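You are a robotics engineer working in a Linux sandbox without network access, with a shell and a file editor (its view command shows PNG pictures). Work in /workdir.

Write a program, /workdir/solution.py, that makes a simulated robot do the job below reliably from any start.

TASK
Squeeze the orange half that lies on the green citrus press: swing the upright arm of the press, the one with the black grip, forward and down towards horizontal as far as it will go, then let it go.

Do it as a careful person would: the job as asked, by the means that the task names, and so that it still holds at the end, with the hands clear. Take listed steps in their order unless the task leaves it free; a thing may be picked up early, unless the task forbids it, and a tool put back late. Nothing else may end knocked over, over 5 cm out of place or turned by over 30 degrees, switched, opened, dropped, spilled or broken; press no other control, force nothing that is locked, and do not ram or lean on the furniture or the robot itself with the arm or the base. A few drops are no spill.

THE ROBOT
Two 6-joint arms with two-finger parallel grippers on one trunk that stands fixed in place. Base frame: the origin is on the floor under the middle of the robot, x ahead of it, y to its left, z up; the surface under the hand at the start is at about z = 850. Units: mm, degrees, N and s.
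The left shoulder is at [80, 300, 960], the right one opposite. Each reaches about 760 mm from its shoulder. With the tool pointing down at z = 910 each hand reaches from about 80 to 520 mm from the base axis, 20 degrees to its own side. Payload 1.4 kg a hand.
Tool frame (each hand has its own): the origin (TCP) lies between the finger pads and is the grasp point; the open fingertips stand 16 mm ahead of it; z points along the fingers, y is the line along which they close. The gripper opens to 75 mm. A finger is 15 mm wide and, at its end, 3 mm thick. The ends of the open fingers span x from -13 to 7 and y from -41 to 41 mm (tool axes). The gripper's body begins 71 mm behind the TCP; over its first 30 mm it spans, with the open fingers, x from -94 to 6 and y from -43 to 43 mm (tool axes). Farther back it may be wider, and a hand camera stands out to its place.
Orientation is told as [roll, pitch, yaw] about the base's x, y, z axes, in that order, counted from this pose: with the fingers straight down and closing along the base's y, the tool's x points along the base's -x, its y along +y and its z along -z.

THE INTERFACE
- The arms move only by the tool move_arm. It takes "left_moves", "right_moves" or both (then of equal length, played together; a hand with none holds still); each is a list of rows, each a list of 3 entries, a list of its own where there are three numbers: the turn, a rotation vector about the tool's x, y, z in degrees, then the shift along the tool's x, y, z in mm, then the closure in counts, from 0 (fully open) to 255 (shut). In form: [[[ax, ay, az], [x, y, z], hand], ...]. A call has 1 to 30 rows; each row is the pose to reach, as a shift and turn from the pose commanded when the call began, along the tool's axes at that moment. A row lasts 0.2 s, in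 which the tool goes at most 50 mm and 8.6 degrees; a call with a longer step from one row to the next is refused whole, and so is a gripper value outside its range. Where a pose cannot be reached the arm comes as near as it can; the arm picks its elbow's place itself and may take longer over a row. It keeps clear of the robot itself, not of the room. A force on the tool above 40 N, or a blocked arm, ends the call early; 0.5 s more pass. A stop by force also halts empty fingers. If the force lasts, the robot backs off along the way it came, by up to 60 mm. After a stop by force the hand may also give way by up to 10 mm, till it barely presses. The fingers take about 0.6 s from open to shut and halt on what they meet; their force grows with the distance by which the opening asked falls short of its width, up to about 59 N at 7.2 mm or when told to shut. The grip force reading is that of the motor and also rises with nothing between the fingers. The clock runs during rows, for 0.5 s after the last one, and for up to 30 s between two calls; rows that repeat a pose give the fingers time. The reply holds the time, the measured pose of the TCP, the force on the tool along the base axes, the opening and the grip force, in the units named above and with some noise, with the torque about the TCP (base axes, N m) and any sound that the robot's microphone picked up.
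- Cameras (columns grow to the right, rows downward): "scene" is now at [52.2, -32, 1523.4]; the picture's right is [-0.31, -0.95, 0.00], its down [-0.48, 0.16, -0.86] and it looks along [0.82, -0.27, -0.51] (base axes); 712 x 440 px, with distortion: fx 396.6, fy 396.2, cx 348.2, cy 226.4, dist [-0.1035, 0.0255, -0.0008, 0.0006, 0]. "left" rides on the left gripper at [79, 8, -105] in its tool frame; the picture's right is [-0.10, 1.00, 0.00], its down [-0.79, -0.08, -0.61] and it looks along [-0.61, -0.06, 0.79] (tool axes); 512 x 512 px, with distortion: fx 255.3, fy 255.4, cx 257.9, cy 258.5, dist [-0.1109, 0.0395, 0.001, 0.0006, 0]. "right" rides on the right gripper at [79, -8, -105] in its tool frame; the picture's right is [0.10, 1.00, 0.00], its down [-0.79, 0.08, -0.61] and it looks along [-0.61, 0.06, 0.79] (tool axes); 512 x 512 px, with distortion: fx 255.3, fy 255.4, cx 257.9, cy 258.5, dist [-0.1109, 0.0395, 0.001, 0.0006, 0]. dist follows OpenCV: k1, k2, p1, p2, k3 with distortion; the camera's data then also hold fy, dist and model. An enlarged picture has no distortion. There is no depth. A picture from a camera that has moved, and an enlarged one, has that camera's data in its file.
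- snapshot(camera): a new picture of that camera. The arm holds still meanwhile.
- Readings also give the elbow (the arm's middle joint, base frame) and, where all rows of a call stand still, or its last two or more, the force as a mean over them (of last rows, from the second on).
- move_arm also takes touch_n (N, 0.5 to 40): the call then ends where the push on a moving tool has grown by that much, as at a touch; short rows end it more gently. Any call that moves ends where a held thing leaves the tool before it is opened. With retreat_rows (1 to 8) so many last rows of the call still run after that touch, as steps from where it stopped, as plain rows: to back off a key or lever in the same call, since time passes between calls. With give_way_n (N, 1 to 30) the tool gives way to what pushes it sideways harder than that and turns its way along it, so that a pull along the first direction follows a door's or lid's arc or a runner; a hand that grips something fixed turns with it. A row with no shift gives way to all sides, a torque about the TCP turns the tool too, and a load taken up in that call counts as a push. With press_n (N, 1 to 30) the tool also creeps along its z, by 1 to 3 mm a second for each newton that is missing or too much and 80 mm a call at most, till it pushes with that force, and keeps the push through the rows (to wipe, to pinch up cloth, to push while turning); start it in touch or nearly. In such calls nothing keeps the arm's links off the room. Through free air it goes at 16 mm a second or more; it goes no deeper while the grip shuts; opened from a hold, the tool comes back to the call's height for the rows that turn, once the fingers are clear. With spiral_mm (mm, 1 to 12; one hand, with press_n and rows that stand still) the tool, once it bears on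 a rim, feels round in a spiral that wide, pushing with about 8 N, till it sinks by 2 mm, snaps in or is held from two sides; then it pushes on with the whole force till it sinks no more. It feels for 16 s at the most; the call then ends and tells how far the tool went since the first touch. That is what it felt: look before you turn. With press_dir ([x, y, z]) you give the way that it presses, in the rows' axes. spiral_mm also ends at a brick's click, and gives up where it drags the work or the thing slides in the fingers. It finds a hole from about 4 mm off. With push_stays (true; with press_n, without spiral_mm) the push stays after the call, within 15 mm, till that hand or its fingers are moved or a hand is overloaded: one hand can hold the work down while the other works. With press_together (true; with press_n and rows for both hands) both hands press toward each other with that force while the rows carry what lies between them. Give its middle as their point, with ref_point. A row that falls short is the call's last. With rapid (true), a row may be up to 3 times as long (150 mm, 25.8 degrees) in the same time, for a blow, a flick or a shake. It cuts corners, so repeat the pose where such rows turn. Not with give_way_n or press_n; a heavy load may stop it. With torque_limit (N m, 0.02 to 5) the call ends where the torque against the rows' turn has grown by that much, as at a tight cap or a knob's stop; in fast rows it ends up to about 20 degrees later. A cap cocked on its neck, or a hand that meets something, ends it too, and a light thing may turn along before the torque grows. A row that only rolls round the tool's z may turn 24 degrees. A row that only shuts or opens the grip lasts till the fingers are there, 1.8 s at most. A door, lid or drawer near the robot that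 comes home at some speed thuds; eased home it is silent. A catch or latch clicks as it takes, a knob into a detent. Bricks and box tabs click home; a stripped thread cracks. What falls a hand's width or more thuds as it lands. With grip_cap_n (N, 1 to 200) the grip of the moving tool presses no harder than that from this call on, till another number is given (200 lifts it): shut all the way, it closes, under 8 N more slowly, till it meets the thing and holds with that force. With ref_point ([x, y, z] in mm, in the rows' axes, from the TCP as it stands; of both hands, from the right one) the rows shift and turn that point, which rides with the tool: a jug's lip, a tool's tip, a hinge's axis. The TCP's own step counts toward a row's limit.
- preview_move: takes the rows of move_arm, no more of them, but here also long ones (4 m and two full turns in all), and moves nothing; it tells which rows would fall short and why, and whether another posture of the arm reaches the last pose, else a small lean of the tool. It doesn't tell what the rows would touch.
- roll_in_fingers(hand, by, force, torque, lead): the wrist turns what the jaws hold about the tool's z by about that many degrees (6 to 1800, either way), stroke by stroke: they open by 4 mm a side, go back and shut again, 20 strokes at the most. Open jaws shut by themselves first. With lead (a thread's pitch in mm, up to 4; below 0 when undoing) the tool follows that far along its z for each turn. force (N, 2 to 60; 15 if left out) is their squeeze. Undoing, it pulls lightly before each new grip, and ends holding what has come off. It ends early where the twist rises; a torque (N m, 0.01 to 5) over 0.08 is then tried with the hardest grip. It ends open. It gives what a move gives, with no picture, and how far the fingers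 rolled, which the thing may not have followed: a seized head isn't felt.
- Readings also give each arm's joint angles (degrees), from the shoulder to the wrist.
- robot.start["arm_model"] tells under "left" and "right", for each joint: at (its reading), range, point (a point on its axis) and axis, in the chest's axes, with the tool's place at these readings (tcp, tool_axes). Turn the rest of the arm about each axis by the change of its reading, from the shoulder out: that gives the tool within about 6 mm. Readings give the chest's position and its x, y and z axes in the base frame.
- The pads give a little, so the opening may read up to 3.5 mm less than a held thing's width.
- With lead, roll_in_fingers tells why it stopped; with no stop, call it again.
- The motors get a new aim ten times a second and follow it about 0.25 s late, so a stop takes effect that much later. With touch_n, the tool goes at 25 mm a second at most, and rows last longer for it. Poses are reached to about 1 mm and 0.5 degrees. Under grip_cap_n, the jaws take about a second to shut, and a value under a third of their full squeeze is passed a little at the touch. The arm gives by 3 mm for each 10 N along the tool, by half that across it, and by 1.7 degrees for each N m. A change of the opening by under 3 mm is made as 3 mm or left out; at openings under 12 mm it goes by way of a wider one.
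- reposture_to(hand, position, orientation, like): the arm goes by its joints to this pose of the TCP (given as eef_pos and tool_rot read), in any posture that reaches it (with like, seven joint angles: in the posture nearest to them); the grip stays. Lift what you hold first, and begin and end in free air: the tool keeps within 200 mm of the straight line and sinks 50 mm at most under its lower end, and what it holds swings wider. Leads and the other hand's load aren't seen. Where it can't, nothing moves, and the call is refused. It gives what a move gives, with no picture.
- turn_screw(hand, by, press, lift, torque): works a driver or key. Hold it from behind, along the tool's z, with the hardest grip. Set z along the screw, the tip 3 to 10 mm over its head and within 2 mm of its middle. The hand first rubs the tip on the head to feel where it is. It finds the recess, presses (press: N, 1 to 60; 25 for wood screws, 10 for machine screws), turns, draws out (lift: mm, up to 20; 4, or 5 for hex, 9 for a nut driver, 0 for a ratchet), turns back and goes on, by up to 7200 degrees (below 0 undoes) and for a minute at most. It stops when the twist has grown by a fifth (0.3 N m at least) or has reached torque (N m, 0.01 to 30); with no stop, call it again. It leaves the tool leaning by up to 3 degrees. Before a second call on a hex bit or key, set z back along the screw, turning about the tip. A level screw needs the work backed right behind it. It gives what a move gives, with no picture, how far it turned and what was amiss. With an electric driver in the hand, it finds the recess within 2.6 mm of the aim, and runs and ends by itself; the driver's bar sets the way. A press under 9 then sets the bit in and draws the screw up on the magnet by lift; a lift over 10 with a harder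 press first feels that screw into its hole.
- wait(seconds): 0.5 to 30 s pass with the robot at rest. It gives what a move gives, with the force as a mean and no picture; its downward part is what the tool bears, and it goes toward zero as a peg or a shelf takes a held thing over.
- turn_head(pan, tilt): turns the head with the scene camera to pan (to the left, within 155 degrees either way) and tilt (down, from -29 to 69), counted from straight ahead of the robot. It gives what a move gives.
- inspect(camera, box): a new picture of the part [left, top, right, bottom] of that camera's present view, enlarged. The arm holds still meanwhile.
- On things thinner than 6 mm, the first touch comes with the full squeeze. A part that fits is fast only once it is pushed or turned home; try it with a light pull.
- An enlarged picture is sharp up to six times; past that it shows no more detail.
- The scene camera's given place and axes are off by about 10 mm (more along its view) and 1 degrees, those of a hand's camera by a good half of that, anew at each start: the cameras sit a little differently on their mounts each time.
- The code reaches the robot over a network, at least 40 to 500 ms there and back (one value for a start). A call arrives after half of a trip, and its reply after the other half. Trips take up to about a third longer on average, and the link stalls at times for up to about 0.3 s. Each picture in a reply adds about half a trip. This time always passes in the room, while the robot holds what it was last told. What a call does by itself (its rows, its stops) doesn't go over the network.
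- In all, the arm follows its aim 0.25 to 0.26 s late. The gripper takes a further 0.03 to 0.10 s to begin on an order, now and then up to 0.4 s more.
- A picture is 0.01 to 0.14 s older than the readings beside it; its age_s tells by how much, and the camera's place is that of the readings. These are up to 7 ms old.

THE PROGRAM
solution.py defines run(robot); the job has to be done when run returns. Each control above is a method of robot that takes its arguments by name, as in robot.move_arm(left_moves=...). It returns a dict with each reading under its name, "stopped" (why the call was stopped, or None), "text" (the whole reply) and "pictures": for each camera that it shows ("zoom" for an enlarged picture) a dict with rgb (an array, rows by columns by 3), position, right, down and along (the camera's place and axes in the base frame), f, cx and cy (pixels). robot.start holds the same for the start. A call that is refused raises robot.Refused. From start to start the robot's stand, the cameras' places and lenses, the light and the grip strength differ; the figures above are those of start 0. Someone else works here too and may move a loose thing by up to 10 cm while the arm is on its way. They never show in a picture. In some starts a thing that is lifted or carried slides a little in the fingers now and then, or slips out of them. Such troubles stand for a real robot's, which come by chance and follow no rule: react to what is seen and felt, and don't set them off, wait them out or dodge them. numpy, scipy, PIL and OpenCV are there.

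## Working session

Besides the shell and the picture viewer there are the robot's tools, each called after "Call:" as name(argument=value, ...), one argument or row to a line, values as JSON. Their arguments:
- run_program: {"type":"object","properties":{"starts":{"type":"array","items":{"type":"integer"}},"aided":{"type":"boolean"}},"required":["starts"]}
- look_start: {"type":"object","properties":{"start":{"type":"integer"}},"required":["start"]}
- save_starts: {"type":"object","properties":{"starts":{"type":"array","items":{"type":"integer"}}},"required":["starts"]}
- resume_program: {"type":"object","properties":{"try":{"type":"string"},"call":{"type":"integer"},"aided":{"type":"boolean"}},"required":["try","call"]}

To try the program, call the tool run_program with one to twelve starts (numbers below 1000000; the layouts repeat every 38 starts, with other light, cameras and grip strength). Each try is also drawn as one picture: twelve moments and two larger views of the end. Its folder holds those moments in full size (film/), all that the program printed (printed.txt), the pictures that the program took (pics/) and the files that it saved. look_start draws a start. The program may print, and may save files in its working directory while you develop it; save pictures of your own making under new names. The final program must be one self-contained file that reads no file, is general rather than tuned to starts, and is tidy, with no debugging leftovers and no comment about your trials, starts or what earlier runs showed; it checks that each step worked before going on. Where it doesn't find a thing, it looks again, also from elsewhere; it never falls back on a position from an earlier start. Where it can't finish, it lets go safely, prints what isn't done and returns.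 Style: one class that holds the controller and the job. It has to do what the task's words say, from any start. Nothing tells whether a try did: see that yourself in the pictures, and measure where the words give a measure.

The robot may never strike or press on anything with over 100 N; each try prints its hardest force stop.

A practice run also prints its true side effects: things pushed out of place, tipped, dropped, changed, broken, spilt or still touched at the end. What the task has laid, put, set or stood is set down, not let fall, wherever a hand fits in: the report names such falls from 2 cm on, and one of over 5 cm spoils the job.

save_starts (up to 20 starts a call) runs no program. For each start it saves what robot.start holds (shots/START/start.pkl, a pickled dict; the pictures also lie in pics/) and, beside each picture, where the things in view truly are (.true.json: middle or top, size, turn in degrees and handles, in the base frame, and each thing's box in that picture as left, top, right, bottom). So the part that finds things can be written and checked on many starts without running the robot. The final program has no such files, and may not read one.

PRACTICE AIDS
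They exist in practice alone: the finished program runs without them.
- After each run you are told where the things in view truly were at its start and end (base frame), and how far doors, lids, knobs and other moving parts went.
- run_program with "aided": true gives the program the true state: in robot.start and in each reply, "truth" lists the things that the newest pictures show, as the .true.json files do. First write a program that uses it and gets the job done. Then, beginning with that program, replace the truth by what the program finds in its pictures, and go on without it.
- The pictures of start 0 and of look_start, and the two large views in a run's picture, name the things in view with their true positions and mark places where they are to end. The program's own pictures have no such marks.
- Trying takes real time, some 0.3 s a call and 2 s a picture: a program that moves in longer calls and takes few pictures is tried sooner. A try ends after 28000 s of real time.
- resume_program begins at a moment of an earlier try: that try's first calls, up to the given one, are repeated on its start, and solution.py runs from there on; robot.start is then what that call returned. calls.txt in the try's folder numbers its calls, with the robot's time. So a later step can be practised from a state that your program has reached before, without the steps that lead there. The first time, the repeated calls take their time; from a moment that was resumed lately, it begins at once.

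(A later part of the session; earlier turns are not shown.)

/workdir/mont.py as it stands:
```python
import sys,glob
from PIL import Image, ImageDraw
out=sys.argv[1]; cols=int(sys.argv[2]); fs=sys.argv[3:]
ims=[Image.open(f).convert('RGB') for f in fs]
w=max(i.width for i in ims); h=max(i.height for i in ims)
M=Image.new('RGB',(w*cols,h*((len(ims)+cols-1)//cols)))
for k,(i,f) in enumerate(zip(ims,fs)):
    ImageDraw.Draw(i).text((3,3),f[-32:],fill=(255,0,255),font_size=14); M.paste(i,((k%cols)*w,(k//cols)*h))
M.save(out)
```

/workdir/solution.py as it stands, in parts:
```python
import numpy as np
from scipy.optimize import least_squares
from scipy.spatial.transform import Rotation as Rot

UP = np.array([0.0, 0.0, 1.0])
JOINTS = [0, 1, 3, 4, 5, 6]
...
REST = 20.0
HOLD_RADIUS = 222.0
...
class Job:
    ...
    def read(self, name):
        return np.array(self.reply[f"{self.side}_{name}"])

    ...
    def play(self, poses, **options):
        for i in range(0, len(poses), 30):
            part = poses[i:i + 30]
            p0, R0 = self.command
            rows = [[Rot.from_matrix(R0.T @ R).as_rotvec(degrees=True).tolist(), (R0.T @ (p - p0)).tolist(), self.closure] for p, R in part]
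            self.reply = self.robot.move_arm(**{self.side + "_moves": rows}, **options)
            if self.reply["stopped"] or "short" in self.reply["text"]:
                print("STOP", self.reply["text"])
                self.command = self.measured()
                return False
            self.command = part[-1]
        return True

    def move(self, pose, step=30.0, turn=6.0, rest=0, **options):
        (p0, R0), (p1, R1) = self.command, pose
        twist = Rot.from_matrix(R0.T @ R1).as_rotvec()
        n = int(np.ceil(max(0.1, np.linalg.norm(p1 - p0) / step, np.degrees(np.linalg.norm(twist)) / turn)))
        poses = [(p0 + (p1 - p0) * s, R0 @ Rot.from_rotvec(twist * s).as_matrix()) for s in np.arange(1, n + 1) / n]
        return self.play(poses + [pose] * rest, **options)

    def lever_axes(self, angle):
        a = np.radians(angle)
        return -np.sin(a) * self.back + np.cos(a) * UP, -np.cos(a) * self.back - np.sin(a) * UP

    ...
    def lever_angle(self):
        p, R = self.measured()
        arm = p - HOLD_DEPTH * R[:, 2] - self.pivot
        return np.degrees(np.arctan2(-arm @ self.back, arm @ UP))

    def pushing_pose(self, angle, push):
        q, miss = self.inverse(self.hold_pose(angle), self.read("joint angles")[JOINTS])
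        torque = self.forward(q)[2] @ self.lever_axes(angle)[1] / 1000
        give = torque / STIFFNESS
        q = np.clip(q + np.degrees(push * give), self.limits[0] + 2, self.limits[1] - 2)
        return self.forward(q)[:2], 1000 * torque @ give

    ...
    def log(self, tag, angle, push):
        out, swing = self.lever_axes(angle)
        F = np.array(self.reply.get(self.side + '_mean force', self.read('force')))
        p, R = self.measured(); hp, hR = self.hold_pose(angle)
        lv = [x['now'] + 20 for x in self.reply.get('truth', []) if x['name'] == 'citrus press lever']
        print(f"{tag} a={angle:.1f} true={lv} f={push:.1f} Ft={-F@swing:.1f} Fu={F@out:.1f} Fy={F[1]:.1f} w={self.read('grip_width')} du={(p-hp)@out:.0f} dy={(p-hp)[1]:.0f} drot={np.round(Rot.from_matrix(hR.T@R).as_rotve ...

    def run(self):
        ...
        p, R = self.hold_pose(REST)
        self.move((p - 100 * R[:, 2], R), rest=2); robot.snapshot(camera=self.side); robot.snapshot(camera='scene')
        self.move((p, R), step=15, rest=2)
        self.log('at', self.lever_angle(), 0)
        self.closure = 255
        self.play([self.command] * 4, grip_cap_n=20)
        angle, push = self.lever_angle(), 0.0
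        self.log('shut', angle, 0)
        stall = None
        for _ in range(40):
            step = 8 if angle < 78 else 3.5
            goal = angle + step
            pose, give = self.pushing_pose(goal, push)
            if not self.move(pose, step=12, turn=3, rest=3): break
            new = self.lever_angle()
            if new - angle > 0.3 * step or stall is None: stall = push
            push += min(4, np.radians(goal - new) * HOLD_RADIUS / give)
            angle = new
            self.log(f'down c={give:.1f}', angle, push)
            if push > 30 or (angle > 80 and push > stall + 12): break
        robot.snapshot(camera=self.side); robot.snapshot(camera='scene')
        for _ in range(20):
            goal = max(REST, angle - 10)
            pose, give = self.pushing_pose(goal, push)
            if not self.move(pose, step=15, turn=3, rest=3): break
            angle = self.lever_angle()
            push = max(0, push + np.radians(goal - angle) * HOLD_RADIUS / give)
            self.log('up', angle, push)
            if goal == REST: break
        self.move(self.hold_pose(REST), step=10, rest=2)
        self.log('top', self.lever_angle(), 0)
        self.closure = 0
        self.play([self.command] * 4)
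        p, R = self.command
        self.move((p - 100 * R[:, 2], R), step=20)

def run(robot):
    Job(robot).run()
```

View /workdir/runs/006_start1/film.png

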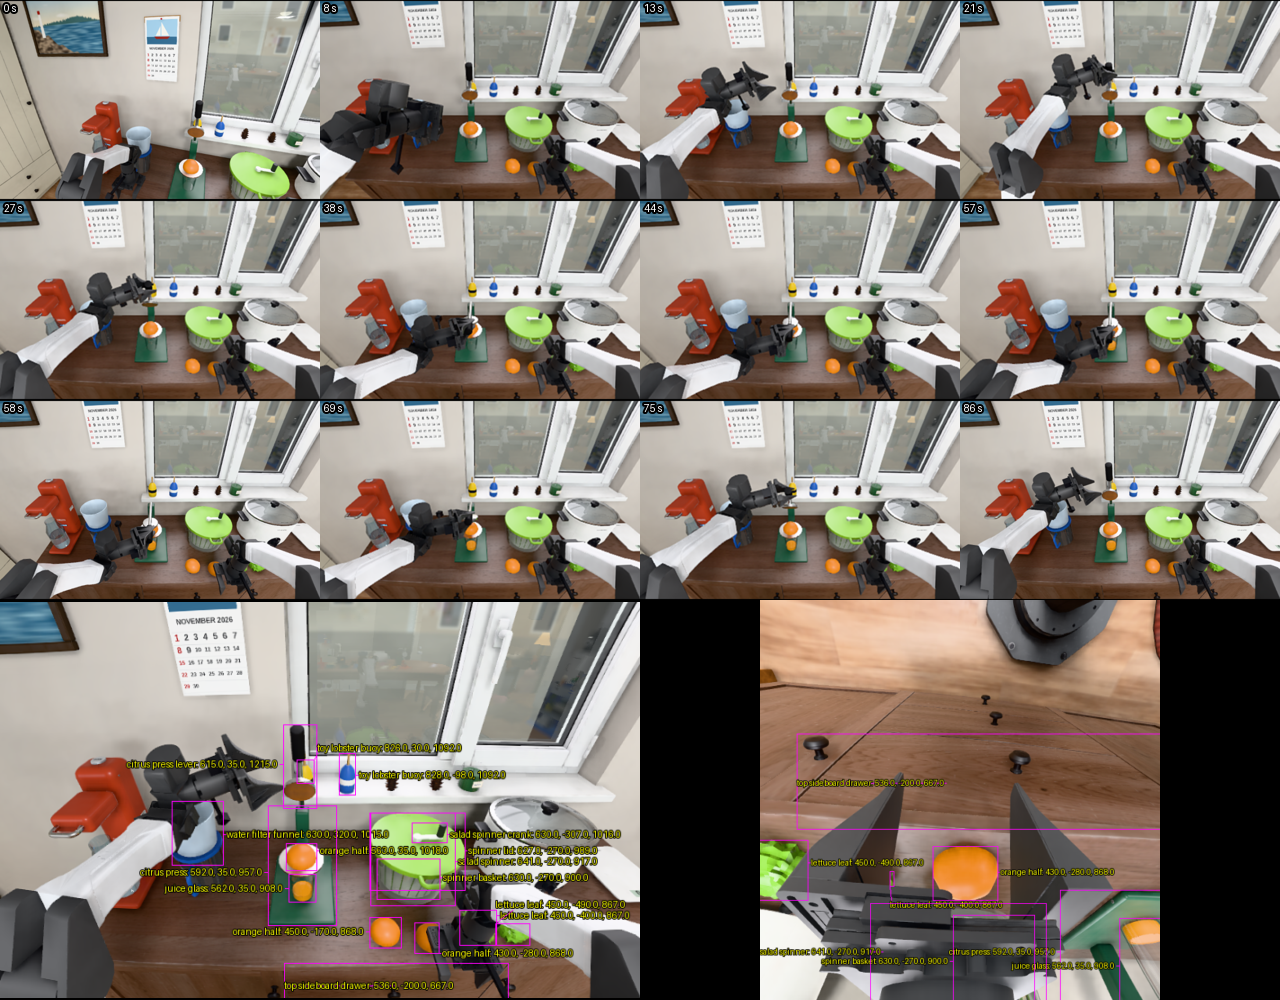

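```bash
cd /workdir; ls runs/006_start0/pics/*.png runs/006_start1/pics/*.png runs/006_start0/film; cat runs/006_start0/calls.txt | sed -n 20,40p; python3 mont.py v.png 3 $(ls runs/006_start[01]/pics/*.png | grep -v 000_ | grep -v scene | tail -8 | sed -n '1,4p;8p') $(ls runs/006_start0/pics/*scene.png | tail -1)
```

```text
runs/006_start0/pics/000_left.png
runs/006_start0/pics/000_right.png
runs/006_start0/pics/000_scene.png
runs/006_start0/pics/002_scene.png
runs/006_start0/pics/007_right.png
runs/006_start0/pics/009_right.png
runs/006_start0/pics/012_right.png
runs/006_start0/pics/013_scene.png
runs/006_start0/pics/044_right.png
runs/006_start0/pics/045_scene.png
runs/006_start1/pics/000_left.png
runs/006_start1/pics/000_right.png
runs/006_start1/pics/000_scene.png
runs/006_start1/pics/002_scene.png
runs/006_start1/pics/007_left.png
runs/006_start1/pics/009_left.png
runs/006_start1/pics/012_left.png
runs/006_start1/pics/013_scene.png
runs/006_start1/pics/043_left.png
runs/006_start1/pics/044_scene.png

runs/006_start0/film:
00_0s.png
01_8s.png
02_13s.png
03_21s.png
04_32s.png
05_38s.png
06_51s.png
07_58s.png
08_63s.png
09_74s.png
10_80s.png
11_86s.png
20 34.2 s move_arm
21 36.2 s move_arm
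22 38.0 s move_arm
23 39.6 s move_arm
24 41.2 s move_arm
25 42.8 s move_arm
26 44.4 s move_arm
27 45.8 s move_arm
28 47.4 s move_arm
29 49.0 s move_arm
30 50.6 s move_arm
31 52.2 s move_arm
32 53.8 s move_arm
33 55.4 s move_arm
34 57.5 s move_arm
35 57.6 s snapshot
36 57.7 s snapshot
37 62.8 s move_arm
38 64.6 s move_arm
39 66.4 s move_arm
40 68.2 s move_arm
```

View /workdir/v.png

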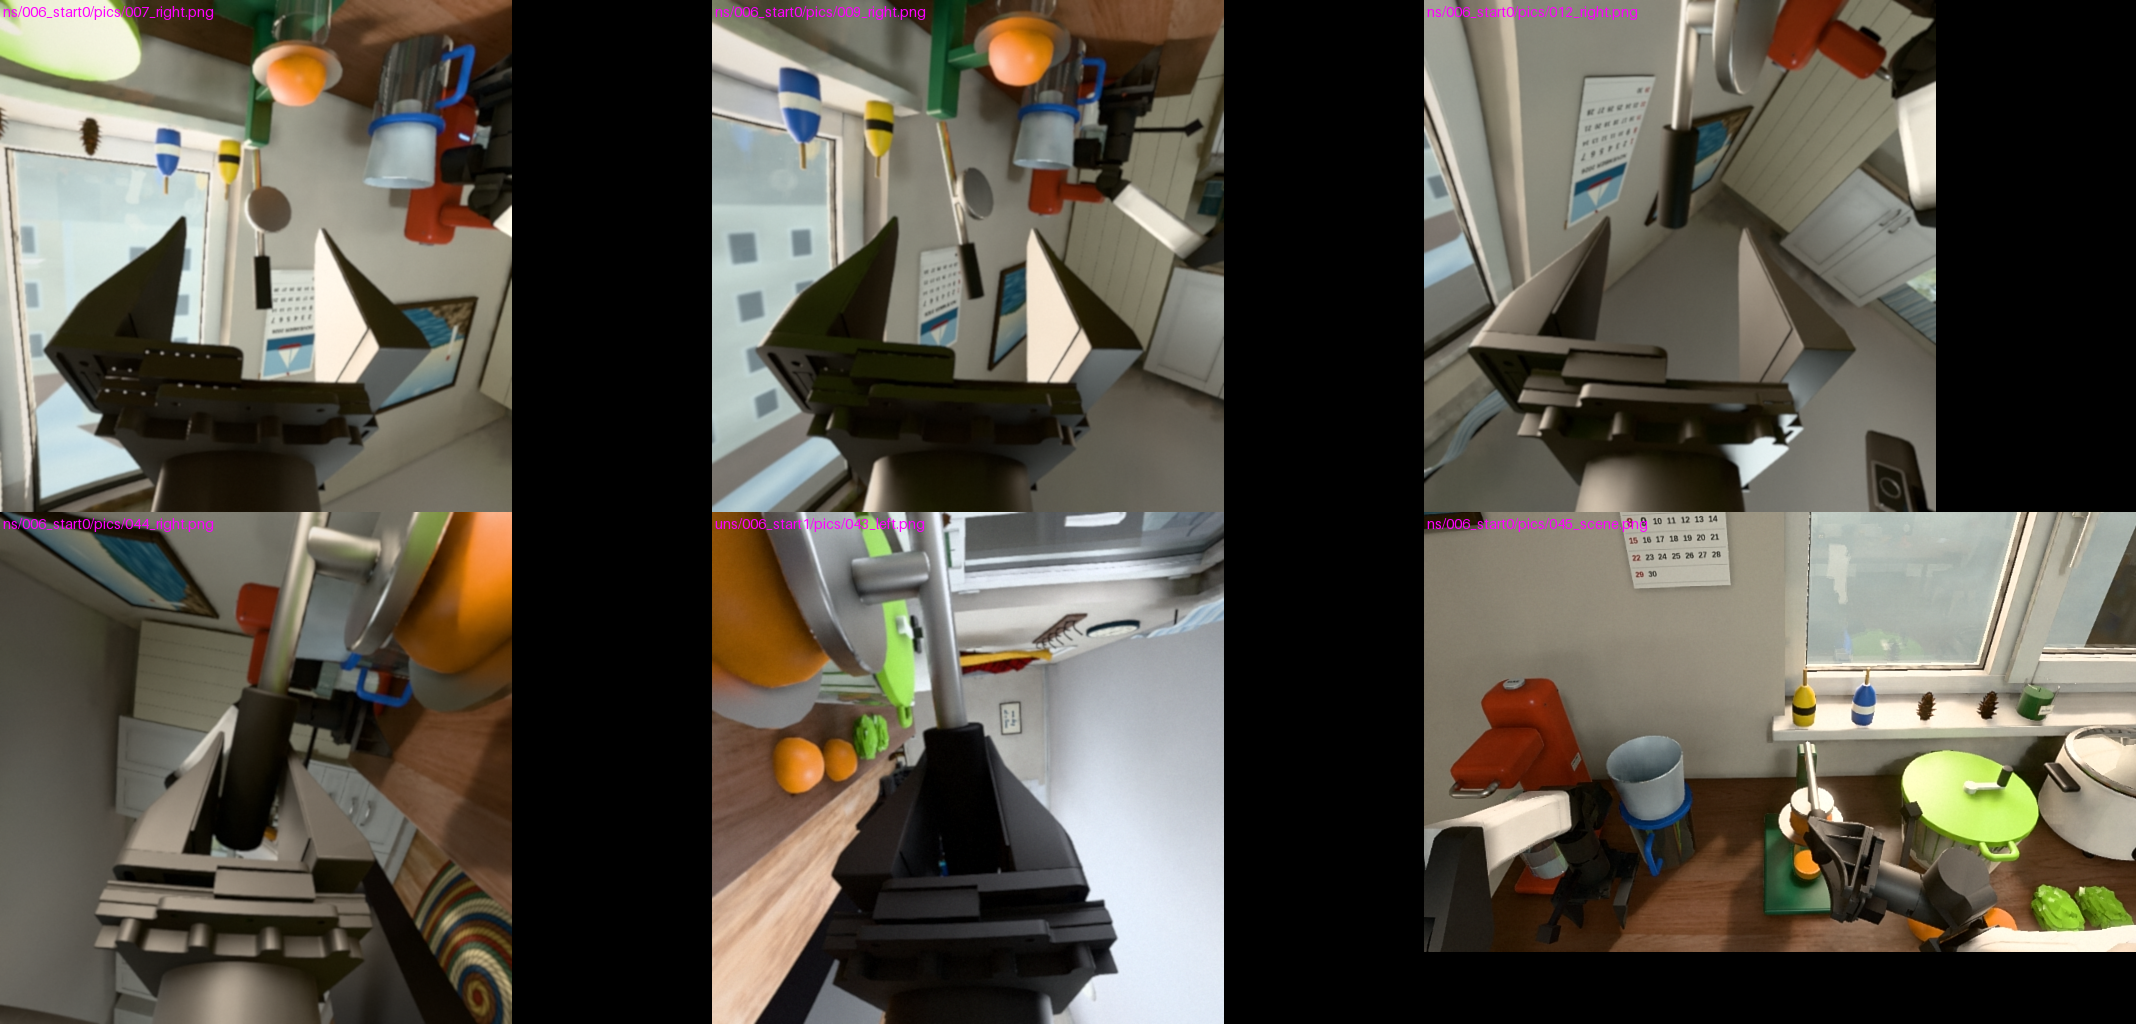

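```bash
cd /workdir; python3 - <<'E'
s=open('solution.py').read()
s=s.replace("import numpy as np\n","import numpy as np\ndef print(*a):\n    with open('log.txt','a') as f: f.write(' '.join(map(str,a))+'\\n')\n",1)
s=s.replace('''if self.reply["stopped"] or "short" in self.reply["text"]:
                print("STOP", self.reply["text"])''','''if "short" in self.reply["text"]: print("SHORT", [l for l in self.reply["text"].split("\\n") if "short" in l])
            if self.reply["stopped"]:
                print("STOP", self.reply["stopped"])''')
a=s.index("        stall = None"); b=s.index("        for _ in range(20):")
s=s[:a]+'''        history = []
        for _ in range(40):
            goal = angle + (10 if angle < 74 else 5)
            pose, give = self.pushing_pose(goal, push)
            if not self.move(pose, step=12, turn=3, rest=3): break
            angle = self.lever_angle()
            force = -self.read("mean force") @ self.lever_axes(angle)[1]
            history.append((angle, force, push))
            self.log(f'down c={give:.1f}', angle, push)
            firm = [h for h in history if force - h[1] > 8 and angle - h[0] < 0.7 * (force - h[1])]
            if force > 32 or (angle > 78 and firm):
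                push = firm[-1][2]
                break
            push += min(4, np.radians(goal - angle) * HOLD_RADIUS / give)
'''+s[b:]
s=s.replace("goal = max(REST, angle - 10)","goal = max(REST, angle - 13)")
s=s.replace("        self.move((p - 100 * R[:, 2], R), step=20)\n","        self.move((p - 100 * R[:, 2], R), step=20)\n        robot.snapshot(camera='scene')\n")
open('solution.py','w').write(s)
E
```

```text
(no output)
```

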